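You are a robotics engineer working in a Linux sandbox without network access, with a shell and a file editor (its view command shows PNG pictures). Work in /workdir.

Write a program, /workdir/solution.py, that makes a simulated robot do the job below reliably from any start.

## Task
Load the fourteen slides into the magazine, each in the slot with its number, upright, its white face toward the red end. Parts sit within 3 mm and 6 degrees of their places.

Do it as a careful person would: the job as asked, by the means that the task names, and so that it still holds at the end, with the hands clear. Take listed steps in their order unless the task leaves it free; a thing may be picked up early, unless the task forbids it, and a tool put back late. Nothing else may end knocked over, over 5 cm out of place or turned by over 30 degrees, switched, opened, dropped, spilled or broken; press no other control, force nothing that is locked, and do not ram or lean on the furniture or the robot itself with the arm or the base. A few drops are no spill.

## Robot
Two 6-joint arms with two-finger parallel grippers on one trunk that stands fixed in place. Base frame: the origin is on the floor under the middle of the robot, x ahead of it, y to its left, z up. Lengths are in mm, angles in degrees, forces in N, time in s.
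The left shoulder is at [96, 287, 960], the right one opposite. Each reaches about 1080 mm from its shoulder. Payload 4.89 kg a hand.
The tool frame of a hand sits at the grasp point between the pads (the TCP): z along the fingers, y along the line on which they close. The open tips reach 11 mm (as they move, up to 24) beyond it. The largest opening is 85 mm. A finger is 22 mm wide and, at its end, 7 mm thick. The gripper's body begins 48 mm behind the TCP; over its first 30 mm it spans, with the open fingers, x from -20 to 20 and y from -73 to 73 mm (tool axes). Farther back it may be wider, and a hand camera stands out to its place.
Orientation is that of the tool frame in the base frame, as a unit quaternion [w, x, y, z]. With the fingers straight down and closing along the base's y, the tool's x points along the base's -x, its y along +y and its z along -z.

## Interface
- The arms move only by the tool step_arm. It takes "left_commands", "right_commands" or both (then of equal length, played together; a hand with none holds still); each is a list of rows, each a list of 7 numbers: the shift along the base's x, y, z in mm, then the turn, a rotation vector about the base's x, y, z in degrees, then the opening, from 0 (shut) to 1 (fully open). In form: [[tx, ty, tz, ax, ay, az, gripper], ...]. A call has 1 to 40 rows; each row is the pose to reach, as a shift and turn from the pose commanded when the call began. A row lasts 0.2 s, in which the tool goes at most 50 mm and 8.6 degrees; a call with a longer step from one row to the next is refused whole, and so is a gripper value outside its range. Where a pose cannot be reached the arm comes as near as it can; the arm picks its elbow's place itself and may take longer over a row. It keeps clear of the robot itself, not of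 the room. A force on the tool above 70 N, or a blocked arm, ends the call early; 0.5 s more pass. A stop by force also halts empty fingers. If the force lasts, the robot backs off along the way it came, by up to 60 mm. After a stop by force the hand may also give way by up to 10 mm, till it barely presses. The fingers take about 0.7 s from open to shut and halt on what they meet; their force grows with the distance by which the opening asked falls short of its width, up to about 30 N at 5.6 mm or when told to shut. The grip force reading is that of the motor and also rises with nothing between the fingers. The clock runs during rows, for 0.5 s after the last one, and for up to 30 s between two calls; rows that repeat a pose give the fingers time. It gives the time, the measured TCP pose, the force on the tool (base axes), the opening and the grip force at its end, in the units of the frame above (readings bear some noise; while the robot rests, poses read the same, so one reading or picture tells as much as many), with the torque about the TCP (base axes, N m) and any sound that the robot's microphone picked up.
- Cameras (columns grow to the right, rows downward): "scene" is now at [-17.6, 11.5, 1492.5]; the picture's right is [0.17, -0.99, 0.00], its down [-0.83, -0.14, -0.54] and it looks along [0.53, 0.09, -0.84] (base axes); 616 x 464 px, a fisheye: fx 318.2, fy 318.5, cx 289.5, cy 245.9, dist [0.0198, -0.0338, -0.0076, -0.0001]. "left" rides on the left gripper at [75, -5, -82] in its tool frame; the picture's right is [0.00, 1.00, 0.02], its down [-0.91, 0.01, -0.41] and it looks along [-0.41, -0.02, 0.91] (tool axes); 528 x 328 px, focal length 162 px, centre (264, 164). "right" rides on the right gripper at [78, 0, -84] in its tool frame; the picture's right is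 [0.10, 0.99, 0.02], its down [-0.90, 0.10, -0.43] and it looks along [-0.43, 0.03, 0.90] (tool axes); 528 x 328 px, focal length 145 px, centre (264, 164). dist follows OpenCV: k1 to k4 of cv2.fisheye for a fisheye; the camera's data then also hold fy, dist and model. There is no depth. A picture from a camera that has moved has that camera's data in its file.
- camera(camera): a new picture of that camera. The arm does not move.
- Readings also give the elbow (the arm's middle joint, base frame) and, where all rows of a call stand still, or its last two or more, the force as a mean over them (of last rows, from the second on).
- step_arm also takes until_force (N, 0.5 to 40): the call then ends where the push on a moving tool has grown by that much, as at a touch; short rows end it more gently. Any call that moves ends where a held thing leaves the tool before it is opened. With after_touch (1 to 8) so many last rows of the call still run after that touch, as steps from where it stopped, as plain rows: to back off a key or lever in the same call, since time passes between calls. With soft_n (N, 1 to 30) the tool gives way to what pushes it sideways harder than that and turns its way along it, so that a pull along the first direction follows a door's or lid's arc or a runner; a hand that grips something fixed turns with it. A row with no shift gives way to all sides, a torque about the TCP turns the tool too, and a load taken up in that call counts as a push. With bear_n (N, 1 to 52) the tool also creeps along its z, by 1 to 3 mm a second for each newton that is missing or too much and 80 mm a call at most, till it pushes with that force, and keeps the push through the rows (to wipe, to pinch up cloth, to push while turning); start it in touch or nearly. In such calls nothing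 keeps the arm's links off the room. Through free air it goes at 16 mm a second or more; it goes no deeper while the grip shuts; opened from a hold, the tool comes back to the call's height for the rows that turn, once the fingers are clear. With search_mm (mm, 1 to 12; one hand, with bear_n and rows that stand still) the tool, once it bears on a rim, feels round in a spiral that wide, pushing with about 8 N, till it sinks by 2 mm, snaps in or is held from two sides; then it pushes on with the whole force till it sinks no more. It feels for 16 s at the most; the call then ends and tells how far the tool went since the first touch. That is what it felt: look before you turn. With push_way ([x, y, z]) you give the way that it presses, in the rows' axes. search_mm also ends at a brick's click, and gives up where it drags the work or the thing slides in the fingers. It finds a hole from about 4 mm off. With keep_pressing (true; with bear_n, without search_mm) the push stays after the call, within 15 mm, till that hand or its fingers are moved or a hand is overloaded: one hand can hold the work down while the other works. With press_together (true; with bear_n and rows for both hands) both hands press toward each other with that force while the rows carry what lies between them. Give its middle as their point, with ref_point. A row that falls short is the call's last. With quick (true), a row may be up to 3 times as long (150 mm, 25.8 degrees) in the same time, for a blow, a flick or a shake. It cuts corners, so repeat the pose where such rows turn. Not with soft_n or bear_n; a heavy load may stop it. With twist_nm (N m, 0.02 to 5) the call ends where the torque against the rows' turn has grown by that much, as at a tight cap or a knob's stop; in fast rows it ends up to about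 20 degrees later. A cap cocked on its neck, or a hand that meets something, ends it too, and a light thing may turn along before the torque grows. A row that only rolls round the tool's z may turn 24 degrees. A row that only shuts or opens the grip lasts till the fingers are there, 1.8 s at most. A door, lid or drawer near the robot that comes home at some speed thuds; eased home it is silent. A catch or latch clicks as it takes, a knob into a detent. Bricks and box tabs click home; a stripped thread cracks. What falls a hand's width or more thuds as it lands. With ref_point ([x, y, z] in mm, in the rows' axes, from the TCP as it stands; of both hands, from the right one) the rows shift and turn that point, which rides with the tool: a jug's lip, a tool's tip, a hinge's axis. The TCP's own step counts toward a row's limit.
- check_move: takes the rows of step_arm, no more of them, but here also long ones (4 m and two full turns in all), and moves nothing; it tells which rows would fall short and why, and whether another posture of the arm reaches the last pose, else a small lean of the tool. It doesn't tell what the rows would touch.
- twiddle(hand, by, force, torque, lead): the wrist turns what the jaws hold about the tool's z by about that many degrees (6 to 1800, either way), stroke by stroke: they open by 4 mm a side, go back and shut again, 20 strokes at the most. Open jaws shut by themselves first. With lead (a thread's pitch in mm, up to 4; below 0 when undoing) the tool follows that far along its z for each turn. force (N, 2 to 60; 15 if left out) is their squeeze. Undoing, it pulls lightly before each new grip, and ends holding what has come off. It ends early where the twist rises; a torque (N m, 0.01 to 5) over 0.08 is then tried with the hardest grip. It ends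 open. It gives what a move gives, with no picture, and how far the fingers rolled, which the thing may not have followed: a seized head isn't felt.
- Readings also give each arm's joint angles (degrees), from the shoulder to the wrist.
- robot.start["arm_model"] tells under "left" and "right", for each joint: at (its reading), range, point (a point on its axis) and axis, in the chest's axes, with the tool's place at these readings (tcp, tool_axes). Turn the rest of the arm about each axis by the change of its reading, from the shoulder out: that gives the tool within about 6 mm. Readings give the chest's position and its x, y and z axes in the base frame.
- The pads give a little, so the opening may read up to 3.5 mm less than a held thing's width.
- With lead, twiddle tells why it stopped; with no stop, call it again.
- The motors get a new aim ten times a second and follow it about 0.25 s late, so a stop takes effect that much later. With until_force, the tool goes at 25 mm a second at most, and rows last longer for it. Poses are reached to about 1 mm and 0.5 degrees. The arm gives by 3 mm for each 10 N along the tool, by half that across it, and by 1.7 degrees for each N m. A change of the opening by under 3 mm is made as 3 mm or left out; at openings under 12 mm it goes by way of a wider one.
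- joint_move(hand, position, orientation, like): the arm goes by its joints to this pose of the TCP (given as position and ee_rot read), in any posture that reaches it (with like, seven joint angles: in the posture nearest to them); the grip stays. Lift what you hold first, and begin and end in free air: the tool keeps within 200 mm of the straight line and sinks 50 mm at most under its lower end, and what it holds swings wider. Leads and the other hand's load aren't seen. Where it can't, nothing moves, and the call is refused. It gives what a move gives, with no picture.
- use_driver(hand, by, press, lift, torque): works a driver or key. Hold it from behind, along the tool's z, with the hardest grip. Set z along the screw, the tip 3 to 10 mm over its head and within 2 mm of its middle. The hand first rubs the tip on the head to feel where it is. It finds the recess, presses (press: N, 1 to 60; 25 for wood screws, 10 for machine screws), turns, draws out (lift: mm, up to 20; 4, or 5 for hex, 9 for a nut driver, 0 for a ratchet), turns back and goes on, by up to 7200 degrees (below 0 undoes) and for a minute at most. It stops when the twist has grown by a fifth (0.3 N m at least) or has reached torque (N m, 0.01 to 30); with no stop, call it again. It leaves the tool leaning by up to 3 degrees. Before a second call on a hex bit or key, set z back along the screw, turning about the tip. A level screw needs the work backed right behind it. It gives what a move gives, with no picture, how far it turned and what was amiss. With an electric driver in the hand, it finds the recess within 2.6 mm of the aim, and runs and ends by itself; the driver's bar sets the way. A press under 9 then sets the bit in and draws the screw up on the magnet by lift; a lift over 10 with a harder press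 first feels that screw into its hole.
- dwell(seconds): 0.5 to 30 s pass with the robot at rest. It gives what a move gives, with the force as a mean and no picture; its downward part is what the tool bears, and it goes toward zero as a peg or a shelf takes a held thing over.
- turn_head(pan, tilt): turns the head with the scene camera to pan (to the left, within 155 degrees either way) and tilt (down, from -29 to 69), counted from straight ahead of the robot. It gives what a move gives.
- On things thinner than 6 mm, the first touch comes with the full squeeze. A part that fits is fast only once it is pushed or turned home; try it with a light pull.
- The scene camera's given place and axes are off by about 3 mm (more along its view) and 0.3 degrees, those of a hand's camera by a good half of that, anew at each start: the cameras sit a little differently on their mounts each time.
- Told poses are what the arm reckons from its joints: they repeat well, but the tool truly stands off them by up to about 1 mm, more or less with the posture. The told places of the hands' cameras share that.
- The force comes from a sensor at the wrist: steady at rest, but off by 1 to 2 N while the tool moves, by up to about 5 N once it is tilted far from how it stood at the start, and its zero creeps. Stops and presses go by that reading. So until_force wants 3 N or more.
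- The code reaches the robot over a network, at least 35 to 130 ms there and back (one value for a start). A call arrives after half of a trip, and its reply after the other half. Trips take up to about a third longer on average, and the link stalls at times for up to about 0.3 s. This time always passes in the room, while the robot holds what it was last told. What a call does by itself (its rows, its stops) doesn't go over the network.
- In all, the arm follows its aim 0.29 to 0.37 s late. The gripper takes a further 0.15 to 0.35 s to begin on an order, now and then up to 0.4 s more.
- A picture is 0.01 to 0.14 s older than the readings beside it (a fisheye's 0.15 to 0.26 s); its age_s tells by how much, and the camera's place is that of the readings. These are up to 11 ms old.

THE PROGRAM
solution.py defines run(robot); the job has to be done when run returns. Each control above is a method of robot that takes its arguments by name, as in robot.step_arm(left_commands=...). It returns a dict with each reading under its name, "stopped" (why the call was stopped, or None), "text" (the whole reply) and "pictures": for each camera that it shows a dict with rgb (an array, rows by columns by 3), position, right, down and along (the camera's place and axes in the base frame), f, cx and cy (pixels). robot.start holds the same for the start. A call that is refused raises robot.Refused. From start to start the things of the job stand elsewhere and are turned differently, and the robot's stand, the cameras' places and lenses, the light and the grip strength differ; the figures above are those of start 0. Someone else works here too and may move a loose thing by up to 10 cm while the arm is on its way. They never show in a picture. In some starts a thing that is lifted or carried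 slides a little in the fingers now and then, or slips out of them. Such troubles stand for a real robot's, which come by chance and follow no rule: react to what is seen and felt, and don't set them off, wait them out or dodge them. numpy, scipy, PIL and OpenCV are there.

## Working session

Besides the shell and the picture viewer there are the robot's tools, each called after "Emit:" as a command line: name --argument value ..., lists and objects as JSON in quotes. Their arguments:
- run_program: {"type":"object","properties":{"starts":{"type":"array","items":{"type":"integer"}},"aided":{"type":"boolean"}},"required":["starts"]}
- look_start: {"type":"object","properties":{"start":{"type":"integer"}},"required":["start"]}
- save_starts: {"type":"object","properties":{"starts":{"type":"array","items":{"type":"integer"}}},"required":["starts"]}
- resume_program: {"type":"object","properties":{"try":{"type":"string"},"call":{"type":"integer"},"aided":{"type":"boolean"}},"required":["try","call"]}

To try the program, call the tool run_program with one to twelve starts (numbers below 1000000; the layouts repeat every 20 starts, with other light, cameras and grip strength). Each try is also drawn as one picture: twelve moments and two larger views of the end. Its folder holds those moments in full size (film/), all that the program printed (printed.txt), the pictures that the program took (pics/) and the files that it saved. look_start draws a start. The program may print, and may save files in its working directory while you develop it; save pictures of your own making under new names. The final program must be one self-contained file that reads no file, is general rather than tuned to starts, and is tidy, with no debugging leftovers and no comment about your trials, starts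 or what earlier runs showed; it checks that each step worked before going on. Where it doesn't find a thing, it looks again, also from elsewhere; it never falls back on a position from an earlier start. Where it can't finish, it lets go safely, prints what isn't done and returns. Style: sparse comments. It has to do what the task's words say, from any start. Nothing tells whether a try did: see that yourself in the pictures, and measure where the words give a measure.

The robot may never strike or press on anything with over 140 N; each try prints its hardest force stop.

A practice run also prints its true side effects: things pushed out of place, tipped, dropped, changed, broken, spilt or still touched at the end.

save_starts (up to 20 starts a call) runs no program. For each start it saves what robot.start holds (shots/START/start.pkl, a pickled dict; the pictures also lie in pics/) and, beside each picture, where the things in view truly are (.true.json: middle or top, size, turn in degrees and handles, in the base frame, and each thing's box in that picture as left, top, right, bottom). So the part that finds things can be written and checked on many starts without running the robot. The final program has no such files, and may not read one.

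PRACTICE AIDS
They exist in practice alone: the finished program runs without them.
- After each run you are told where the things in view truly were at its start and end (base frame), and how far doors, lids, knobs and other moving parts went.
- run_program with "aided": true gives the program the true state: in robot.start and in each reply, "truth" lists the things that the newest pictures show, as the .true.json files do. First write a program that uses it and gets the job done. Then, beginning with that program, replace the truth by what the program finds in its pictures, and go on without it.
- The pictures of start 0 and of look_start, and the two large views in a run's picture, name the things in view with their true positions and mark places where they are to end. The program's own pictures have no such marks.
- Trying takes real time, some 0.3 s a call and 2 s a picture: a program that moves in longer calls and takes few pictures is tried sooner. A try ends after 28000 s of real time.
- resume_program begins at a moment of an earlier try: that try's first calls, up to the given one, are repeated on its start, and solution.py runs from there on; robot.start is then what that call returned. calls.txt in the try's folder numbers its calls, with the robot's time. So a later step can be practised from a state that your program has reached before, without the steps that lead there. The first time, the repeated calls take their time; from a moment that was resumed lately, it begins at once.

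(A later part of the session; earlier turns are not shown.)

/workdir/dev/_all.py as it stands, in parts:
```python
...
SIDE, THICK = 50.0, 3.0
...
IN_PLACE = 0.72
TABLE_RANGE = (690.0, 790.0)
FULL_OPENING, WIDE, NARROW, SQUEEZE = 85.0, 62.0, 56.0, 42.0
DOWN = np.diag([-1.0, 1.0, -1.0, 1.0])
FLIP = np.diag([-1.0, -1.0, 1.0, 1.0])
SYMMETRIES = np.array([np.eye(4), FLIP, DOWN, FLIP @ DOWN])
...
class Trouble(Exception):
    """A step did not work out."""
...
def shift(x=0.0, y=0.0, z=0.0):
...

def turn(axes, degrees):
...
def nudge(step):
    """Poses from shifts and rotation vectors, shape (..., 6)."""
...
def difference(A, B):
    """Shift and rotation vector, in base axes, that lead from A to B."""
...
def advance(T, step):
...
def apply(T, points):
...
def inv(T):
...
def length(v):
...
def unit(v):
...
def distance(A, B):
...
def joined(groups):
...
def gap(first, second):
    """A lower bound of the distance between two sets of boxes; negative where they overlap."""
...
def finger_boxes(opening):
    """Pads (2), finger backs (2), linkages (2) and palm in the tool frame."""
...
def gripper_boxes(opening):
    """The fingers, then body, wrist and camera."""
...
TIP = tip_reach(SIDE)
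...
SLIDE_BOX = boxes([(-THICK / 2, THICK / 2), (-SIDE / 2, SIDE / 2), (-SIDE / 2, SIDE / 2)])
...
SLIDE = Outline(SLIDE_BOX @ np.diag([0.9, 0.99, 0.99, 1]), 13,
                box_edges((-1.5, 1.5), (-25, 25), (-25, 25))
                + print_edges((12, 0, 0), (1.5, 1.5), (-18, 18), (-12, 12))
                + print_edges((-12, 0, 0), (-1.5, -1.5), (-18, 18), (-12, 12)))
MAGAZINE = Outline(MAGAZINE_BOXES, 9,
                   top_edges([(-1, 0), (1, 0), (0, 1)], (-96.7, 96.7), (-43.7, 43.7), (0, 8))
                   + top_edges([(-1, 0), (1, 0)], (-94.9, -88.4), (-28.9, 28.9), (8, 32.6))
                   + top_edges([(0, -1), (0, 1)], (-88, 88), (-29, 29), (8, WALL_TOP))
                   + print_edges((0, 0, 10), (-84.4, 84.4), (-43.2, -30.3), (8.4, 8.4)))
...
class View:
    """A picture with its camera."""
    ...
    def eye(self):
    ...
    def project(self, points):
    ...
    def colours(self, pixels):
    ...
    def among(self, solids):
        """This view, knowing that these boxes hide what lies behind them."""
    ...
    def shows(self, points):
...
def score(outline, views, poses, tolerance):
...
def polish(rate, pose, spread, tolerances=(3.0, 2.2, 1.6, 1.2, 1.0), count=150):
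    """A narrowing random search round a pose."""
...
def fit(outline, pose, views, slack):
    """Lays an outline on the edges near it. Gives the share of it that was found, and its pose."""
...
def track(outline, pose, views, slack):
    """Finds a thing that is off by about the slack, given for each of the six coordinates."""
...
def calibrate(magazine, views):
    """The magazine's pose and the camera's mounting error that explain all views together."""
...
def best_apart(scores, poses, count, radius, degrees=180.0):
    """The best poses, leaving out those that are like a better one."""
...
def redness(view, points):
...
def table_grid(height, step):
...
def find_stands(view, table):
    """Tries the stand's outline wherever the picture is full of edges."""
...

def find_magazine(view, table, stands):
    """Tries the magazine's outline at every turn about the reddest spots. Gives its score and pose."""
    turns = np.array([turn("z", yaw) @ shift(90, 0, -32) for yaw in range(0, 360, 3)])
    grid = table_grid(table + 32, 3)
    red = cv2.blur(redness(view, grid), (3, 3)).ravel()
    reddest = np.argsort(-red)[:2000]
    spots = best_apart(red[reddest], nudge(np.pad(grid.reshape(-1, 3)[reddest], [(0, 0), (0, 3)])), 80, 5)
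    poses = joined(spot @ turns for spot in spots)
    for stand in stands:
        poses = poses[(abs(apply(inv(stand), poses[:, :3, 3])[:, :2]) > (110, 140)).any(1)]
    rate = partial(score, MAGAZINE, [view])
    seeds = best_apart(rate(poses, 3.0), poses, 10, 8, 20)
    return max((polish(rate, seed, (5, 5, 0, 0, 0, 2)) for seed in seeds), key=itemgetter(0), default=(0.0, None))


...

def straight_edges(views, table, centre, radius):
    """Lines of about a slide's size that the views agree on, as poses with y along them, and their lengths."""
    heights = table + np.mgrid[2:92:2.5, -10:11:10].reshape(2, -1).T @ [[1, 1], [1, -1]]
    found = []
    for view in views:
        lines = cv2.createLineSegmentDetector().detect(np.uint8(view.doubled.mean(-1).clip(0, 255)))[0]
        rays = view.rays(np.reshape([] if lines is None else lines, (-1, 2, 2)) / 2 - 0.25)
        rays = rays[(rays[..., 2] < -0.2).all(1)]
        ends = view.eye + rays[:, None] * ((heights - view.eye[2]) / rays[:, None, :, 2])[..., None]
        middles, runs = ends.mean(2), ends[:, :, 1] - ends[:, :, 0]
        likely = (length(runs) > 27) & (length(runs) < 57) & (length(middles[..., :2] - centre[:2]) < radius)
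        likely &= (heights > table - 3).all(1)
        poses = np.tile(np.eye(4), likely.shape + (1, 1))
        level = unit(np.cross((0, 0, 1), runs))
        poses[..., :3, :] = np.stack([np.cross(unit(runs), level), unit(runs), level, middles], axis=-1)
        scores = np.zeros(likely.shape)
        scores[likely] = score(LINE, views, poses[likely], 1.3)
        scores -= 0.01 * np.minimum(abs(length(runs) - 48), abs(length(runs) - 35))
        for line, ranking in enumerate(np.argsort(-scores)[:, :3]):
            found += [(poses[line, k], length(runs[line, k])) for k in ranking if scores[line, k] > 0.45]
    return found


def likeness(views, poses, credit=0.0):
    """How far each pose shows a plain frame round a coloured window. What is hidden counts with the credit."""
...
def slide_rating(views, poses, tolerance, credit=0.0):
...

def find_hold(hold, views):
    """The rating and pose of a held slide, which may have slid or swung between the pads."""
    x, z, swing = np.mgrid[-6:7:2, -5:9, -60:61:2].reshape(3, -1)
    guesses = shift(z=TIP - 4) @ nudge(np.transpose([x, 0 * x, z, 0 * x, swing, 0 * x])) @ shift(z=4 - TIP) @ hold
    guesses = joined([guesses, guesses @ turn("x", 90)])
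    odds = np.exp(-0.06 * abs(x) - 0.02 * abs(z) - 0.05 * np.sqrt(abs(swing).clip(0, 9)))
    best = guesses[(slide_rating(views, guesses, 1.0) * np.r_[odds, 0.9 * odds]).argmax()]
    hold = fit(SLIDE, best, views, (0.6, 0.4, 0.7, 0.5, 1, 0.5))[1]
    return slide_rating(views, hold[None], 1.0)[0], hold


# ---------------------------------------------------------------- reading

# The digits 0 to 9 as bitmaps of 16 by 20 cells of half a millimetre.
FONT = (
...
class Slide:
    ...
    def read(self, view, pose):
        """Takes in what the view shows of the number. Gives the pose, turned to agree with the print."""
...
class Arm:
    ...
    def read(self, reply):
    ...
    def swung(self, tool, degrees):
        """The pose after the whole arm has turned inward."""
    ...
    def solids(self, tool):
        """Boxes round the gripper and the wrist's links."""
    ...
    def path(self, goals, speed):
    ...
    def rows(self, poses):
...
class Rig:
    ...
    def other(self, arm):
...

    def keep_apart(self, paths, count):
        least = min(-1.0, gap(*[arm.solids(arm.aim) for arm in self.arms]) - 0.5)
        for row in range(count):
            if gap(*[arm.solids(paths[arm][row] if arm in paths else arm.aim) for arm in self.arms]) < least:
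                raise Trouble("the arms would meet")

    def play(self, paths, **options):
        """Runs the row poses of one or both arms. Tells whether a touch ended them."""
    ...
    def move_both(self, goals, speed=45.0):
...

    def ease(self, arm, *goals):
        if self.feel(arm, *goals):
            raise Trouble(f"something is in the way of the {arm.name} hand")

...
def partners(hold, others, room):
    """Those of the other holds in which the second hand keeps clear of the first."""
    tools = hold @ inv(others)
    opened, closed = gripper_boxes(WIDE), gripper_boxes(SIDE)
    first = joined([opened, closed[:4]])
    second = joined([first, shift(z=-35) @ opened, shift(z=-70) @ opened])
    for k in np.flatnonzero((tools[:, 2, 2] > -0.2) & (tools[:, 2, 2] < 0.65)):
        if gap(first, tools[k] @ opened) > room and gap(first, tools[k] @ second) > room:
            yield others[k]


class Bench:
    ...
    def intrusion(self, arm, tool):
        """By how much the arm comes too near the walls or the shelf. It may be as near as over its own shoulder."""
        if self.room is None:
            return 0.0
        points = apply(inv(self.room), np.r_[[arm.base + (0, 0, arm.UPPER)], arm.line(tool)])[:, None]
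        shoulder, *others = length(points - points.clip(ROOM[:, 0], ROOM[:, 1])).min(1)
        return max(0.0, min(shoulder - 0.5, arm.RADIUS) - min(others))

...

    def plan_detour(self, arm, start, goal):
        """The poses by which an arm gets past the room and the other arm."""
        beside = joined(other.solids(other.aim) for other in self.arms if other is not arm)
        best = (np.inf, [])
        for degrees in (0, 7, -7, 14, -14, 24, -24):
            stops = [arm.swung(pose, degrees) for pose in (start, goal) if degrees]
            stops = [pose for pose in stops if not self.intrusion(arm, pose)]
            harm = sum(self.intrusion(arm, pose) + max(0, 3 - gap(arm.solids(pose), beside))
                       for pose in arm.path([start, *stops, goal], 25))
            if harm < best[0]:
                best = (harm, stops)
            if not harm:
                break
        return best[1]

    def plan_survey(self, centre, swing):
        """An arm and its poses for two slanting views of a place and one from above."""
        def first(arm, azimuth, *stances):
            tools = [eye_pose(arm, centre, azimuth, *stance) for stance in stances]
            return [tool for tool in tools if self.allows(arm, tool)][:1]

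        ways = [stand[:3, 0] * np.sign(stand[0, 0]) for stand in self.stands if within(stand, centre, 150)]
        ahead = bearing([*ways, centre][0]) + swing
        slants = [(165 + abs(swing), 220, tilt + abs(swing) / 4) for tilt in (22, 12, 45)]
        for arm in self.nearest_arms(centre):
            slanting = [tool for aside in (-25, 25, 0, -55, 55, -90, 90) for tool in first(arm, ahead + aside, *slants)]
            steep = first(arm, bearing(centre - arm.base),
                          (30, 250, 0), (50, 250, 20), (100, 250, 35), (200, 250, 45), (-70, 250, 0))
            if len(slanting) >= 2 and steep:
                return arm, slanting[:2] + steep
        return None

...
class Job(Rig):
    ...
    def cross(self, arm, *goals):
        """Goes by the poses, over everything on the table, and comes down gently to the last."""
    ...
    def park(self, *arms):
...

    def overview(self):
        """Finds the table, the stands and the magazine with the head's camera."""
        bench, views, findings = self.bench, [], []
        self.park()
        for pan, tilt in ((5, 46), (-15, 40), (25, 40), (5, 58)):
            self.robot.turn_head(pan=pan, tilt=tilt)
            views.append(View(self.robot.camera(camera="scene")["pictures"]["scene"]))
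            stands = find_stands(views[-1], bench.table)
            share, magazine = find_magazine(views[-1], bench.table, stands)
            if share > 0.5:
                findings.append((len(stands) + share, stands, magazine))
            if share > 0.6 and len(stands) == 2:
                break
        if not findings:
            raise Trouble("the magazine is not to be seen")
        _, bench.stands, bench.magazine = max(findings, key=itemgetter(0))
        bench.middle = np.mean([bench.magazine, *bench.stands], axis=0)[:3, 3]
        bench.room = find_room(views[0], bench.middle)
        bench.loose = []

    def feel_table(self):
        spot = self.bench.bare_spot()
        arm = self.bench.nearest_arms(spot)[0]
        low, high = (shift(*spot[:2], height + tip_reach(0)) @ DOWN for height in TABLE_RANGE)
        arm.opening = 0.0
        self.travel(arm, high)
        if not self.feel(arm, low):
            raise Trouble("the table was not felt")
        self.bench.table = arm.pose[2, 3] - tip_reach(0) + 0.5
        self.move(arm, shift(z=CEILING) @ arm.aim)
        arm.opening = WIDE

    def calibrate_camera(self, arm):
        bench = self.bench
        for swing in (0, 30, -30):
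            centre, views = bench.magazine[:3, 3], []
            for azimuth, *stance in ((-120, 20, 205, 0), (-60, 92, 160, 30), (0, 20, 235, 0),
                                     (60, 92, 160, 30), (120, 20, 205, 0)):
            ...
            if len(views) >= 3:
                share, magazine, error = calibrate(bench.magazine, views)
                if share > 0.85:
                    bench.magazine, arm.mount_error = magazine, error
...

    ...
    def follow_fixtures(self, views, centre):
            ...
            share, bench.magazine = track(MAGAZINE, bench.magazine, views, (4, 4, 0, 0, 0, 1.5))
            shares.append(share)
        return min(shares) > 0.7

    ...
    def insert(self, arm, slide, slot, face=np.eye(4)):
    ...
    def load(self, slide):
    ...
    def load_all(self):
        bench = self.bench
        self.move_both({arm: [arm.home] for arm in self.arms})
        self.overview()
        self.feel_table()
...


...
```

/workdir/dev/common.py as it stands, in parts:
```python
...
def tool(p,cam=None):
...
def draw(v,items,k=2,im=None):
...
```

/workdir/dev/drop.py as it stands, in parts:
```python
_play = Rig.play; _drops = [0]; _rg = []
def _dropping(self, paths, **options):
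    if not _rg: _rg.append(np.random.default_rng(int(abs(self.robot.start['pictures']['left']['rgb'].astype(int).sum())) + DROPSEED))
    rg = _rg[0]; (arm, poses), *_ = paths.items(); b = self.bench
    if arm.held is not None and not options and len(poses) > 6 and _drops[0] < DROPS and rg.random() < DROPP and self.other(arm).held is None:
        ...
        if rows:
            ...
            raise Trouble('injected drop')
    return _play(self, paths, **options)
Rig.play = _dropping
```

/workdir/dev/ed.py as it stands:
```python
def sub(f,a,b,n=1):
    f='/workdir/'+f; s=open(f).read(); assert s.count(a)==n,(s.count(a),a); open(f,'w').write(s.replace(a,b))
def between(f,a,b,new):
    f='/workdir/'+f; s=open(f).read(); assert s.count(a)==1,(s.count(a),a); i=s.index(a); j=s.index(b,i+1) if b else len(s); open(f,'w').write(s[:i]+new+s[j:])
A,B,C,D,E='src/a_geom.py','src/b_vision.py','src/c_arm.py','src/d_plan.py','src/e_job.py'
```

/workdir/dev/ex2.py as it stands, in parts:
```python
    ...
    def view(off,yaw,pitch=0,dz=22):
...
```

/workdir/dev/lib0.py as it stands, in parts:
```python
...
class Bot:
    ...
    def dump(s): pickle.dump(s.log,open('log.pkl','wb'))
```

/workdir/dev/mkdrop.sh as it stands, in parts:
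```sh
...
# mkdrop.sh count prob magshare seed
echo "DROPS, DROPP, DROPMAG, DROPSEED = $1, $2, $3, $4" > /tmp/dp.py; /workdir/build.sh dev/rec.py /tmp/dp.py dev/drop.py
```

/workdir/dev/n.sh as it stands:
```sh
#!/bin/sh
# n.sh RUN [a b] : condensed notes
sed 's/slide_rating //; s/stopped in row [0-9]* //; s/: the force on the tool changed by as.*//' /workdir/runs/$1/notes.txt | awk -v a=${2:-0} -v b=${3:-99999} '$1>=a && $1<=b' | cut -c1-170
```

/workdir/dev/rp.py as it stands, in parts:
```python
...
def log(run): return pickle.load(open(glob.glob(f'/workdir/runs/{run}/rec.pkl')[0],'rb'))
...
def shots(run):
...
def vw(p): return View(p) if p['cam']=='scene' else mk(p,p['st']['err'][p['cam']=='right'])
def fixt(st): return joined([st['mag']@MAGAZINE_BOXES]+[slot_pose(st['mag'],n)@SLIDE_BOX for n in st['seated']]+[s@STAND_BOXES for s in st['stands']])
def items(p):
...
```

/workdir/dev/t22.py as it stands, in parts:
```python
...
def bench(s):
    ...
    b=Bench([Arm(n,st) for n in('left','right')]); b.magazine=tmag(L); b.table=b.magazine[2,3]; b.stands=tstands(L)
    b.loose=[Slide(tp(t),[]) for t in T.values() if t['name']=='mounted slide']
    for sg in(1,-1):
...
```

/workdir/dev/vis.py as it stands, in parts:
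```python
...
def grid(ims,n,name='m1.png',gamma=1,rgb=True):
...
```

View /workdir/m1.png

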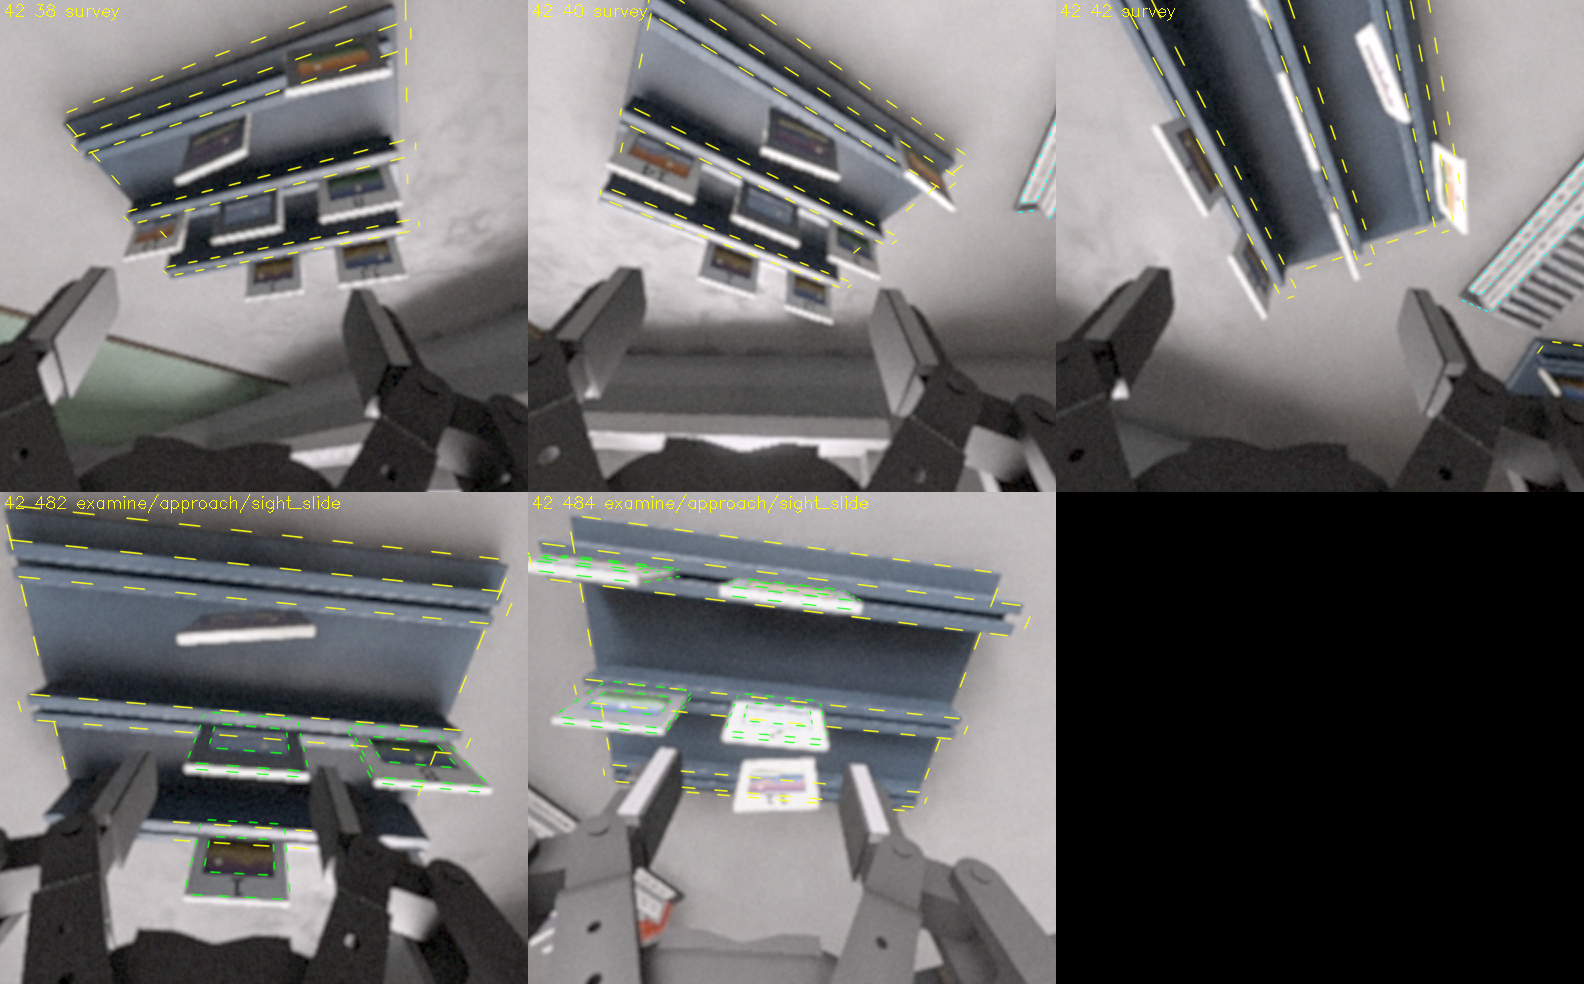

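```bash
cd /workdir && ls -la runs/018_start60/rec.pkl; dev/n.sh 018_start60 0 1150 | grep -E "MOVED|TROUBLE load|DONE|stopover|plan_hand|calibr" | cut -c1-130 | head -60
```

```text
-rw-r--r-- 1 agent agent 1118567143 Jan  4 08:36 runs/018_start60/rec.pkl
24 calibrate 0.96 [ 2.9 -1.6 -0.1  0.   0.  -0.2] [ 0.2 -2.7 -2.  -0.   0.1  0.1] n=5 
34 calibrate 0.97 [ 0.3 -0.6  0.5  0.   0.   0.2] [ 0.9  0.2 -2.   0.1 -0.  -0.1] n=4 
70 load DONE 1 t=144 
96 load DONE 2 t=190 
122 load DONE 3 t=236 
122 MOVED stand [66.2 61.   0.   0.   0.   8. ]
124 TROUBLE load a slide is not where it was seen
198 load DONE 4 t=383 
198 MOVED stand [-11.9   1.8   0.    0.    0.   10.7]
200 TROUBLE load a slide is not where it was seen
252 load DONE 5 t=490 
278 load DONE 6 t=534 
278 MOVED stand [-19.9  15.2   0.    0.    0.  -10.9]
281 TROUBLE load a slide is not where it was seen
297 plan_handover [752.  -8.  85.] n[ 0.1 -0.6 -0.8] z[ 0.1  0.8 -0.6] [  0.    0.   15.5 -69.3 -69.3 -69.3] 
305 TROUBLE load the arms would meet
349 load DONE 7 t=680 
363 plan_handover [632.  -8.  85.] n[ 0.1 -0.6 -0.8] z[ 0.1  0.8 -0.6] [  0.    0.   15.5 -69.3 -69.3 -69.3] 
375 plan_handover [632.  -8.  85.] n[ 0.3 -0.6 -0.7] z[ 0.1  0.8 -0.6] [-12.2   0.   35.9   0.  -15.    0. ] 
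413 TROUBLE load the slide does not go into slot 6
448 load DONE 8 t=845 
473 load DONE 9 t=888 
476 TROUBLE load a slide is not where it was seen
494 plan_stopover 1 -1 
522 load DONE 10 t=968 
522 MOVED stand [-1.2 50.   0.   0.   0.  -7.5]
525 TROUBLE load a slide is not where it was seen
628 TROUBLE load a slide is not where it was seen
712 TROUBLE load something is in the way of the right hand
804 load DONE 4 t=1518 
821 plan_handover [753.  -8.  85.] n[ 0.1  0.7 -0.7] z[ 0.1 -0.7 -0.7] [ 0.   0.  36.5  0.   0.   0. ] 
847 TROUBLE load the slide does not go into slot 1
965 plan_handover [590.  33.  85.] n[ 0.1  0.7 -0.7] z[ 0.1 -0.7 -0.7] [ 0.   0.  39.3  0.   0.   0. ] 
990 load DONE 4 t=1885 
997 TROUBLE load a slide is not where it was seen
1085 TROUBLE load a slide is not where it was seen
```

```bash
cd /workdir && python - <<'EOF'
import pickle
L=pickle.load(open('runs/018_start60/rec.pkl','rb')); L=L[:1400]+L[-40:]; pickle.dump(L,open('runs/018_start60/rec.pkl','wb'))
EOF
rm -rf runs/018_start60/pics; dev/n.sh 018_start60 291 305; echo; dev/n.sh 018_start60 369 413; echo;  dev/n.sh 018_start60 525 804 | grep -v "find_slides.*:  $\|track stand" | cut -c1-140 | head -70
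```

```text
291 sight 0.91 
291 read_band 1 0.98 0.89 
291 plan_pick right [  3.1   0.   38.7   0.  -15.    0. ] 62.0 slide [810. -75.  36.] n[-0.9  0.4  0. ] z[-0.  0. -1.] 
293 sight 0.95 
297 find_hold 0.90 d[ 0.1  0.3 -0.8 -0.   0.  -0.1] n=1 
297 plan_handover [752.  -8.  85.] n[ 0.1 -0.6 -0.8] z[ 0.1  0.8 -0.6] [  0.    0.   15.5 -69.3 -69.3 -69.3] 
303 find_hold 0.59 d[-1.4 -0.1  1.9 -0.   0.3  0.1] n=2 
305 TROUBLE load the arms would meet

369 find_hold 0.53 d[-0.6 -0.   1.2 -0.  -0.   0.2] n=2 
375 find_hold 0.47 d[-1.6 -0.2 -0.4  0.  -8.4  0. ] n=2 
375 plan_handover [632.  -8.  85.] n[ 0.3 -0.6 -0.7] z[ 0.1  0.8 -0.6] [-12.2   0.   35.9   0.  -15.    0. ] 
382 find_hold 0.44 d[ 0.4  0.  -1.1  0.1  0.  -0.1] n=2 
388 find_hold 0.50 d[-0.6 -0.2 -0.   0.  -0.5  0.1] n=2 
388 read_band 6 0.91 0.88 
392 fit mag 0.93 [ 0.3  0.3 -0. ] 
393 find_hold 0.39 d[ 0.2 -0.3  4.9 -0.1 -0.1  0.2] n=1 
393 read_band 6 0.82 0.82 
395 STOP g/insert/feel (right hand)
397 STOP g/insert/feel (right hand)
399 STOP g/insert/feel (right hand)
402 fit mag 0.92 [-0.1 -0.2  0. ] 
403 find_hold 0.46 d[ 0.1 -0.  -2.  -0.  -0.1  0. ] n=1 
403 read_band 6 0.82 0.78 
405 STOP g/insert/feel (right hand)
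407 STOP g/insert/feel (right hand)
409 STOP g/insert/feel (right hand)
411 STOP g/insert/feel (right hand)
413 STOP g/insert/feel (right hand)
413 TROUBLE load the slide does not go into slot 6

525 sight 0.18 
525 TROUBLE load a slide is not where it was seen
534 find_magazine 0.73 [768.6 114.9 739.    0.    0.    3.3] 
534 find_slides [ 953. -116.]: 0.83 
540 find_slides [ 881. -110.]: 0.84 
546 track mag 0.85 [ 2.  -2.8 -0.6] 
549 fit mag 0.87 [-0.1 -0.  -0.4] 
549 read_band 4 0.41 0.40 
552 fit mag 0.84 [0.4 0.  0.1] 
552 read_band 2 0.47 0.47 
555 fit mag 0.85 [ 0.5 -0.   0.2] 
555 read_band 5 0.23 0.20 
558 fit mag 0.77 [ 0.6 -0.1 -0.1] 
558 read_band 11 0.41 0.40 
561 fit mag 0.84 [-0.1 -0.2  0.2] 
561 read_band 12 0.20 0.18 
564 fit mag 0.78 [-0.1 -0.1 -0.1] 
564 read_band 12 0.46 0.46 
567 fit mag 0.76 [-0.1  0.   0. ] 
567 read_band 12 0.43 0.36 
570 fit mag 0.71 [-0.1  0.5  0.2] 
570 read_band 8 0.63 0.63 
570 inspect [1, 4, 7, 8, 10, 12, 13, 14] seated 3 loose 3 
570 find_slides [769. 115.]: 0.74[726.  -6.   3.] n[ 0. -0. -1.] z[1. 0. 0.] 
577 find_slides [842. 488.]: 0.58 
596 find_slides [662. -72.]: 0.84[629.  -6.   1.] n[ 0.  0. -1.] z[-1.   0.1 -0. ] 0.73[726.  -8.   2.] n[ 0. -0. -1.] z[ 1. -0.  0.] 
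603 track mag 0.84 [-0.4  0.7 -0.1] 
606 fit mag 0.84 [-1.5  0.1  0. ] 
606 read_band 10 0.21 0.21 
609 fit mag 0.85 [ 0.9  0.1 -0.2] 
609 read_band 4 0.27 0.26 
612 fit mag 0.69 [-0.7 -0.   0.1] 
612 read_band 12 0.40 0.39 
615 fit mag 0.75 [-0.7 -0.   0. ] 
615 read_band 1 0.20 0.18 
618 fit mag 0.81 [0.1 0.3 0. ] 
618 read_band 11 0.48 0.47 
621 fit mag 0.79 [ 0.2 -0.3  0.1] 
621 read_band 2 0.42 0.37 
621 inspect [1, 7, 10, 11, 12, 13] seated 3 loose 6 
624 sight 0.51 
626 sight 0.61 
628 sight 0.14 
628 TROUBLE load a slide is not where it was seen
634 track mag 0.86 [ 0.3 -0.6  0.2] 
637 fit mag 0.82 [-0.1  0.2 -0.2] 
637 read_band 11 0.34 0.34 
640 fit mag 0.84 [ 0.1 -0.3 -0.1] 
640 read_band 14 0.37 0.34 
640 inspect [1, 10] seated 3 loose 4 
646 find_slides [ 882. -110.]: 0.82 
653 find_slides [846. 486.]: 0.62 
659 track mag 0.87 [ 0.9  0.6 -0.1] 
662 fit mag 0.86 [-1.5  0.3  0.1] 
662 read_band 12 0.28 0.28 
665 fit mag 0.84 [ 0.8 -0.1 -0.1] 
665 read_band 1 0.34 0.32 
668 fit mag 0.73 [-0.   0.1  0.1] 
668 read_band 1 0.18 0.18 
671 fit mag 0.79 [-0.7  0.  -0. ] 
671 read_band 14 0.22 0.18 
674 fit mag 0.80 [ 0.2 -0.  -0. ] 
674 read_band 11 0.47 0.47 
677 fit mag 0.81 [ 0.2 -0.1  0.1] 
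677 read_band 2 0.43 0.38 
677 inspect [1, 7, 10, 11, 12, 13] seated 3 loose 6 
684 track mag 0.89 [3.4 0.3 0. ] 
690 find_slides [661. -74.]: 0.82[628.  -6.   2.] n[-0. -0. -1.] z[-1.   0.1  0. ] 0.68[726.  -8.   2.] n[-0. -0. -1.] z[ 1.  0. -0.] 
697 find_slides [816. 389.]: 0.60 
706 sight 0.64 
```

```bash
cd /workdir && cat > dev/rp3.py <<'EOF'
# rp3.py cols run:call,... : tight crops round the held slide, with the hold believed after that call
from rp import *
ims=[]
for a in sys.argv[2:]:
    run,cs=a.split(':'); L=log(run)
    for c in map(int,cs.split(',')):
        p=shots(run)[c]; j=c+1
        while L[j][0]=='camera': j+=1
        st=L[j][1]['state']; v=vw(p); T=[tool(p,n)@h for n,h in zip(('left','right'),st['held']) if h is not None][0]
        k=3; im=draw(v,[(SLIDE,T,(255,0,255))],k); x,y=(v.project(T[:3,3])*k).astype(int); im=cv2.getRectSubPix(im,(330,300),(int(x),int(y)))
        cv2.putText(im,'%d %s'%(c,p['cam']),(3,16),0,.55,(255,255,0),1); ims.append(im)
        t=[t for t in p['truth'] if t['name']=='mounted slide' and length(T[:3,3]-t['centre'])<20]
        if t: print(c,(np.array(t[0]['centre'])-T[:3,3])@T[:3,:3],end='; ')
grid(ims,int(sys.argv[1]),gamma=.7)
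EOF
python dev/rp3.py 5 018_start60:302,303,374,375,381,382,387,388,393,403
```

```text
302 [ 0.17  0.03 -0.97]; 303 [ 0.95  0.2  -0.37]; 374 [-0.15  1.6   0.05]; 375 [-0.15  1.6   0.05]; 381 [1.06 1.38 0.28]; 382 [1.06 1.38 0.28]; 387 [1.3  0.37 0.47]; 388 [1.3  0.37 0.47]; 393 [-0.11  0.03 -4.13]; 403 [ 0.27  0.51 -2.82]; 
```

View /workdir/m1.png

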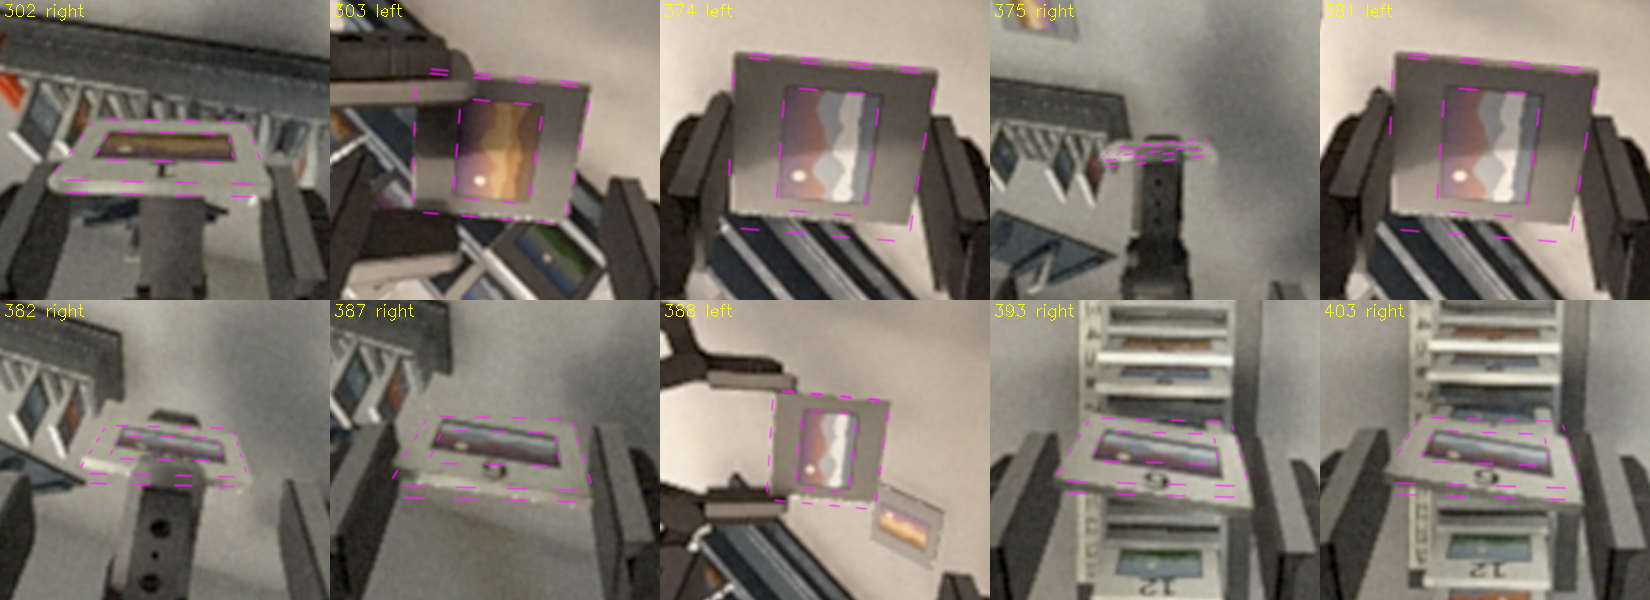

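```bash
cd /workdir && cat > /tmp/a.py <<'EOF'
import sys; sys.path.insert(0,'/workdir/dev')
from rp import *
L=log('018_start60'); A=[Arm(n,L[0][2]) for n in ('left','right')]
for a in A: a.read(L[301][2]); a.opening=62; a.aim=a.pose
hold=nudge([0,0,15.5,-69.28,-69.28,-69.28])
for i in (301,304):
    A[1].held=L[i][1]['state']['held'][1]; t=A[1].pose@A[1].held@inv(hold); print(difference(np.eye(4),A[1].held),A[1].width)
    for z in (-20,-10,0):
        S=[A[0].solids(t@shift(z=z)),A[1].solids(A[1].pose)]; G=np.array([[gap(x[None],y[None]) for y in S[1]] for x in S[0]]); print(z,G.min().round(1),np.argwhere(G<G.min()+.3).tolist())
print([ (i,L[i][1]['tag']) for i in range(300,307)])
EOF
python /tmp/a.py
```

```text
[  5.02   0.31  31.12   0.08 -15.16   0.2 ] 50.0
-20 5.8 [[0, 5]]
-10 3.5 [[4, 4], [4, 5]]
0 -3.3 [[4, 5]]
[  3.6    0.19  33.06   0.05 -14.83   0.26] 50.0
-20 6.0 [[0, 4], [0, 5]]
-10 5.3 [[4, 4], [4, 5]]
0 -3.1 [[4, 4], [4, 5]]
[(300, 'hand_over/meeting/cross/move'), (301, 'hand_over/move'), (302, 'hand_over/sight_hold'), (303, 'hand_over/sight_hold'), (304, 'hand_over/meeting/grip/move'), (305, 'hand_over/meeting/move'), (306, 'let_go/_moving/travel/park/cross/move')]
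```

```bash
cd /workdir && cat > /tmp/e.py <<'EOF'
import sys; sys.path.insert(0,'/workdir/dev')
from ed import *
sub(D,'''    opened, closed = gripper_boxes(WIDE), gripper_boxes(SIDE)
    first = joined([opened, closed[:4]])
''','''    opened = gripper_boxes(WIDE)
    first = joined([opened, finger_boxes(SIDE)])
''')
between(B,'def find_hold','# ---------------------------------------------------------------- reading','''def find_hold(hold, views):
    """The rating and pose of a held slide, which may have slid, swung or twisted between the pads."""
    x, z, swing, twist = np.c_[np.mgrid[-6:7:2, -5:9, -60:61:2, :1].reshape(4, -1),
                               np.mgrid[-4:5:2, -4:5, -10:11:2, -15:16:3].reshape(4, -1)]
    twisted = advance(hold, np.outer(twist, [0, 0, 0, *unit(np.cross(hold[:3, 0], (0, 1, 0)))]))
    guesses = shift(z=TIP - 4) @ nudge(np.transpose([x, 0 * x, z, 0 * x, swing, 0 * x])) @ shift(z=4 - TIP) @ twisted
    guesses = joined([guesses, guesses @ turn("x", 90)])
    odds = np.exp(-0.06 * abs(x) - 0.02 * abs(z) - 0.05 * np.sqrt(np.hypot(swing, twist).clip(0, 9)))
    best = guesses[(slide_rating(views, guesses, 1.0) * np.r_[odds, 0.9 * odds]).argmax()]
    hold = fit(SLIDE, best, views, (0.6, 0.4, 0.7, 0.7, 1, 0.7))[1]
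    return slide_rating(views, hold[None], 1.0)[0], hold


''')
between(B,'def find_magazine','def straight_edges','''def red_ended(view, table):
    """Poses of the magazine at every turn about the reddest spots."""
    turns = np.array([turn("z", yaw) @ shift(90, 0, -32) for yaw in range(0, 360, 3)])
    grid = table_grid(table + 32, 3)
    red = cv2.blur(redness(view, grid), (3, 3)).ravel()
    reddest = np.argsort(-red)[:2000]
    spots = best_apart(red[reddest], nudge(np.pad(grid.reshape(-1, 3)[reddest], [(0, 0), (0, 3)])), 80, 5)
    return joined(spot @ turns for spot in spots)


def displaced(pose):
    """The poses to which a thing may have been pushed."""
    return advance(pose, np.mgrid[-120:121:6, -120:121:6, :1, :1, :1, -32:33:4].reshape(6, -1).T)


def find_magazine(view, poses, stands):
    """Tries the magazine's outline in these poses. Gives its score and pose."""
    for stand in stands:
        poses = poses[(abs(apply(inv(stand), poses[:, :3, 3])[:, :2]) > (110, 140)).any(1)]
    rate = partial(score, MAGAZINE, [view])
    seeds = best_apart(rate(poses, 3.0), poses, 10, 8, 20)
    return max((polish(rate, seed, (5, 5, 0, 0, 0, 2)) for seed in seeds), key=itemgetter(0), default=(0.0, None))


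def right_way_round(magazine, views):
    """The empty magazine's pose, turned so that it begins with the redder end."""
    spots = [(-91.5, y, 32) for y in range(-20, 21, 5)]
    return max(magazine @ SYMMETRIES[:2], key=lambda pose: np.mean([redness(v, apply(pose, spots)) for v in views]))


def find_room(view, table):
    """The room's frame, from the table's front and right edges."""
    def contrast(line, frame):
        points = apply(frame, line)
        light = np.log(view.colours(view.project(points)).mean(-1).clip(0) + 10)
        return (np.diff(light)[:, 0].clip(-0.5, 0.5) * view.shows(points).all(1)).sum()

    front = max((turn("z", yaw / 2) @ shift(x, 0, table) for yaw in range(-32, 33) for x in range(170, 480, 3)),
                key=partial(contrast, np.mgrid[-3:4:6, -450:451:10, :1].T[0]))
    return max((front @ shift(y=-y) for y in range(400, 660, 2)),
               key=partial(contrast, np.mgrid[10:600:10, -3:4:6, :1].T[0].swapaxes(0, 1)))


''')
between(E,'    def overview(','    def feel_table','''    def gaze(self, pan, tilt):
        self.robot.turn_head(pan=pan, tilt=tilt)
        return View(self.robot.camera(camera="scene")["pictures"]["scene"])

    def overview(self):
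        """Finds the table, the stands and the magazine with the head's camera."""
        bench, views, findings = self.bench, [], []
        self.park()
        for direction in GAZES:
            views.append(self.gaze(*direction))
            stands = find_stands(views[-1], bench.table)
            guesses = displaced(bench.magazine) if bench.seated else red_ended(views[-1], bench.table)
            share, magazine = find_magazine(views[-1], guesses, stands)
            if share > 0.5:
                findings.append((len(stands) + share, stands, magazine))
            if share > 0.6 and len(stands) == 2:
                break
        if not findings:
            raise Trouble("the magazine is not to be seen")
        _, bench.stands, magazine = max(findings, key=itemgetter(0))
        if not bench.seated or distance(magazine, bench.magazine) > 12:
            bench.magazine = magazine
        bench.middle = np.mean([bench.magazine, *bench.stands], axis=0)[:3, 3]
        bench.room, bench.loose = find_room(views[0], bench.table), []

''')
sub(E,'''        self.move_both({arm: [arm.home] for arm in self.arms})
''','''        bench.room = find_room(self.gaze(*GAZES[0]), bench.table)
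''')
sub(A,'''TABLE_RANGE = (690.0, 790.0)
''','''TABLE_RANGE = (690.0, 790.0)
GAZES = ((5, 46), (-15, 40), (25, 40), (5, 58))
''')
sub(D,'''        if self.room is None:
            return 0.0
''','')
between(D,'    def plan_detour','    def plan_survey','''    def plan_detour(self, arm, start, goal):
        """The poses by which an arm gets past the room and the other arm."""
        beside = joined(other.solids(other.aim) for other in self.arms if other is not arm)
        best = (np.inf, [])
        for degrees, ends in [(0, []), *product((7, -7, 15, -15, 25, -25, 40), ([start], [goal], [start, goal]))]:
            stops = [arm.swung(pose, degrees) for pose in ends]
            harm = sum(self.intrusion(arm, pose) ** 2 + 9 * max(0, 3 - gap(arm.solids(pose), beside)) ** 2
                       for pose in arm.path([start, *stops, goal], 25))
            if harm < best[0]:
                best = (harm, stops)
            if harm < 10:
                break
        return best[1]

''')
sub(E,'''                share, magazine, error = calibrate(bench.magazine, views)
''','''                rough = track(MAGAZINE, bench.magazine, views, (4, 4, 0, 0, 0, 1.5))[1]
                share, magazine, error = calibrate(right_way_round(rough, views), views)
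''')
sub(E,'''            shares.append(share)
''','''            if not bench.seated:
                bench.magazine = right_way_round(bench.magazine, views)
            shares.append(share)
''')
between(C,'    def keep_apart','    def ease(','''    def play(self, arm, poses, **options):
        """Runs an arm's row poses. Tells whether a touch ended them."""
        beside = self.other(arm).solids(self.other(arm).aim)
        gaps = [gap(arm.solids(pose), beside) for pose in (arm.aim, *poses)]
        if min(gaps) < min(-1.0, gaps[0] - 0.5):
            raise Trouble("the arms would meet")
        for first in range(0, len(poses), 40):
            part = poses[first:first + 40]
            try:
                reply = self.robot.step_arm(**{arm.name + "_commands": arm.rows(part)}, **options)
            except self.robot.Refused as refusal:
                raise Trouble(f"a move was refused: {refusal}")
            for hand in self.arms:
                hand.read(reply)
            stopped, error = reply["stopped"] or "", difference(part[-1], arm.pose)
            arm.aim = arm.pose if stopped or length(error) > 8 else advance(part[-1], error / 2)
            for hand in self.arms:
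                if hand.held is not None and (hand.width < SIDE - 4.5 or hand is arm and "left the tool" in stopped):
                    hand.held, self.busy = None, hand
                    raise Trouble(f"the slide slipped out of the {hand.name} hand")
            if "as was asked" in stopped:
                return True
            if stopped or length(error) > 8:
                raise Trouble(stopped or "the arm fell short of its goal")
        return False

    def move(self, arm, *goals, speed=45.0):
        self.play(arm, arm.path([*goals, goals[-1]], speed))

    def feel(self, arm, *goals):
        """Moves gently; tells whether something was touched on the way."""
        return self.play(arm, arm.path(goals, 5.0), until_force=5.0)

''')
sub('dev/drop.py','def _dropping(self, paths, **options):','def _dropping(self, arm, poses, **options):')
sub('dev/drop.py','(arm, poses), *_ = paths.items(); ','')
sub('dev/drop.py','_play(self, paths, **options)','_play(self, arm, poses, **options)')
EOF
python /tmp/e.py; cat > dev/t43.py <<'EOF'
from t22 import *
from rp import log
FR=pickle.load(open('dev/frames.pkl','rb')); B=[60,420,960]
if sys.argv[1]=='room':
    for s in [x+d for d in (0,20,40) for x in range(10)]:
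        st=pickle.load(open(f'shots/{s}/start.pkl','rb')); F=find_room(View(st['pictures']['scene']),740); print(s,round(st['head pan, tilt'][1]),(apply(inv(F),B)-apply(inv(FR[s%20]),B))[:2].round(),end=' | ')
    for f in sorted(glob.glob('runs/01[3478]*/rec.pkl')):
        run=f.split('/')[1]; S=[r['pictures']['scene'] for n,k,r in log(run) if n=='camera' and k['camera']=='scene']
        if S: F=find_room(View(S[0]),740); print(run,(apply(inv(F),B)-apply(inv(FR[int(run[9:])%20]),B))[:2].round(),end=' | ')
else:
    rg=np.random.default_rng(1)
    for s in range(10):
        b=bench(s); a=b.arms[0]; o=[]
        while len(o)<12:
            a.aim=shift(*rg.uniform((370,170,970),(690,640,1100)))@DOWN; i0=b.intrusion(a,a.aim)
            if i0>16 or max(b.intrusion(a,p) for p in a.path([a.home],20))<i0+2:
                if rg.random()<.1: o.append('-')
                continue
            o.append('%d>%d'%(i0,max(b.intrusion(a,p) for p in a.path([*b.plan_detour(a,a.aim,a.home),a.home],15))))
        print(s,*o)
EOF
(python dev/t43.py room > /tmp/o1 & python dev/t43.py home > /tmp/o2; wait); cat /tmp/o1; echo; cat /tmp/o2
```

```text
0 58 [ 6. -4.] | 1 46 [-2. -5.] | 2 57 [  3. -11.] | 3 44 [-13.   5.] | 4 47 [ 7. -7.] | 5 49 [3. 3.] | 6 47 [ 0. -4.] | 7 46 [ 3. 10.] | 8 44 [-6.  6.] | 9 46 [-6.  5.] | 20 43 [-4. -5.] | 21 56 [ 2. -5.] | 22 36 [19.  7.] | 23 45 [-7.  9.] | 24 47 [ 4. -9.] | 25 49 [-7. -2.] | 26 61 [ 1. -2.] | 27 55 [-0. -4.] | 28 45 [-2.  9.] | 29 68 [0. 3.] | 40 42 [9. 8.] | 41 47 [  2. -11.] | 42 48 [  6. -19.] | 43 43 [-1. 12.] | 44 46 [-2. -7.] | 45 47 [-10. -10.] | 46 46 [  9. -12.] | 47 29 [-363.  114.] | 48 42 [-6.  6.] | 49 45 [-3. 19.] | 013_start2 [  3. -13.] | 013_start20 [-4. -5.] | 013_start41 [  2. -13.] | 014_start20 [-4. -5.] | 014_start25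 [-10.  -2.] | 014_start3 [-13.   5.] | 014_start8 [-6.  8.] | 017_start20 [-4. -5.] | 017_start3 [-13.   5.] | 017_start40 [9. 8.] | 017_start8 [-6.  8.] | 018_start42 [  6. -17.] | 018_start47 [-12.  -4.] | 018_start60 [3. 2.] | 
0 - 0>0 1>1 - 0>1 - - - 6>3 11>8 - 10>8
1 0>1 4>1 - - 0>2 - 2>2 0>1 0>1 - - -
2 - - 1>1 - 2>0 - - 0>0 - - - -
3 - 10>9 0>0 0>2 - - 0>0 - 0>0 15>13 0>0 0>0
4 0>3 1>1 10>8 0>2 0>0 - 2>1 0>2 7>7 4>0 0>3 0>0
5 - - - - - - - - - - - -
6 - - - - - - - - - - - -
7 - - - - - - - - - - - -
8 14>12 0>3 - 0>3 0>4 - 0>2 10>10 - 7>5 4>3 0>3
9 - - - - - - - - - - - -
```

```bash
cd /workdir && cat > dev/t44.py <<'EOF'
# close-look statistics: true slides and absent ones
from rp import *
from t8 import tp
out=[]; rg=np.random.default_rng(0)
for run in sys.argv[2:]:
    for c,p in list(shots(run).items())[:330]:
        if not p['tag'].endswith('sight_slide'): continue
        st=p['st']; v=vw(p); T=np.array([t['centre'] for t in p['truth'] if t['name']=='mounted slide'])
        if not st['loose'] or not len(T): continue
        k=int(np.argmin([length((q-tool(p))[:2,3]) for q in st['loose']])); q=st['loose'][k]
        hid=joined([fixt(st)]+[x@SLIDE_BOX for j,x in enumerate(st['loose']) if j!=k]); v=v.among(hid)
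        if length(T-q[:3,3]).min()>4: continue
        a=rg.uniform(0,7); d=rg.uniform(15,80)
        for pos,x in ((1,q),(0,advance(q,[d*np.cos(a),d*np.sin(a),0,0,0,0])),(0,q@shift(y=rg.choice([-1,1])*rg.uniform(15,80)))):
            if not pos and length(T-x[:3,3]).min()<8: continue
            out.append((int(run[9:]),c,pos,score(SLIDE,[v],x[None],1.)[0],score(SLIDE,[v],x[None],2.)[0],likeness([v],x[None],.7)[0],v.colours(v.project(apply(x,[[0,21,0],[0,-21,0]]))).mean()))
np.save(sys.argv[1],np.array(out))
EOF
(python dev/t44.py /tmp/s0 018_start42 018_start47 017_start3 017_start8 013_start2 & python dev/t44.py /tmp/s1 017_start40 017_start20 014_start25 013_start41 018_start60; wait); python - <<'EOF'
import numpy as np
np.set_printoptions(suppress=True,precision=2,linewidth=150)
D=np.r_[np.load('/tmp/s0.npy'),np.load('/tmp/s1.npy')]; r=D[:,4]*np.sqrt(D[:,5]); D=np.c_[D,r]; P,N=D[D[:,2]==1],D[D[:,2]==0]
print(len(P),len(N)); print(P[np.argsort(P[:,7])[:14]]); print(np.percentile(P[:,3:],[1,5,50],axis=0)); print(np.percentile(N[:,3:],[50,90,97,99,100],axis=0))
EOF
```

```text
628 1245
[[ 60.   628.     1.     0.25   0.47   0.04 120.15   0.09]
 [ 42.   605.     1.     0.35   0.52   0.04 239.21   0.1 ]
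 [ 60.   355.     1.     0.3    0.56   0.04 234.25   0.11]
 [ 42.   666.     1.     0.32   0.52   0.05 239.62   0.12]
 [ 42.   484.     1.     0.31   0.4    0.09 238.72   0.12]
 [ 42.   788.     1.     0.32   0.43   0.14 246.11   0.16]
 [ 42.   727.     1.     0.34   0.46   0.13 241.83   0.16]
 [ 41.   312.     1.     0.61   0.75   0.07 254.22   0.2 ]
 [ 41.   314.     1.     0.74   0.85   0.06 235.22   0.2 ]
 [ 41.   316.     1.     0.66   0.76   0.09 253.66   0.23]
 [ 60.   200.     1.     0.36   0.63   0.2   17.83   0.28]
 [ 20.   400.     1.     0.53   0.66   0.23 204.55   0.31]
 [ 20.   398.     1.     0.46   0.65   0.25 190.98   0.33]
 [ 60.   505.     1.     0.61   0.7    0.23 199.01   0.34]]
[[ 0.35  0.57  0.09 16.    0.17]
 [ 0.55  0.75  0.42 22.04  0.54]
 [ 0.79  0.9   0.85 86.57  0.82]]
[[  0.16   0.27   0.11  74.99   0.09]
 [  0.34   0.52   0.34 155.08   0.23]
 [  0.42   0.62   0.39 205.17   0.31]
 [  0.51   0.67   0.47 223.49   0.38]
 [  0.76   0.9    0.78 264.91   0.62]]
```

```bash
cd /workdir && cat > /tmp/a.py <<'EOF'
import sys; sys.path.insert(0,'/workdir/dev')
from rp import *
ims=[]
for run,cs in (('018_start42',(484,605,788)),('013_start41',(312,316)),('018_start60',(355,505,628)),('017_start20',(398,400))):
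    for c in cs:
        p=shots(run)[c]; st=p['st']; v=vw(p); q=min(st['loose'],key=lambda q:length((q-tool(p))[:2,3]))
        if c in(484,312,355): print(c,np.percentile(v.rgb,[50,99,99.9],axis=(0,1)).round().tolist(),v.colours(v.project(apply(q,[[0,y,0] for y in (-21,-10,0,10,21)]))).round().tolist())
        x,y=v.project(q[:3,3]); im=cv2.resize(cv2.getRectSubPix(p['rgb'],(100,70),(int(x),int(y))),None,fx=3,fy=3,interpolation=cv2.INTER_CUBIC); cv2.putText(im,str(c),(3,16),0,.55,(255,0,0),1); ims.append(im)
grid(ims,5,gamma=1)
EOF
python /tmp/a.py
```

```text
484 [[116.0, 111.0, 113.0], [221.0, 218.0, 221.0], [241.0, 238.0, 239.0]] [[239.0, 236.0, 238.0], [226.0, 226.0, 234.0], [229.0, 229.0, 237.0], [226.0, 227.0, 238.0], [241.0, 239.0, 240.0]]
312 [[148.0, 140.0, 134.0], [242.0, 240.0, 241.0], [254.0, 255.0, 255.0]] [[253.0, 256.0, 256.0], [252.0, 255.0, 255.0], [247.0, 250.0, 255.0], [242.0, 243.0, 252.0], [250.0, 255.0, 255.0]]
355 [[146.0, 143.0, 130.0], [238.0, 242.0, 234.0], [255.0, 255.0, 255.0]] [[235.0, 237.0, 234.0], [206.0, 215.0, 222.0], [215.0, 221.0, 227.0], [218.0, 229.0, 230.0], [234.0, 234.0, 232.0]]
```

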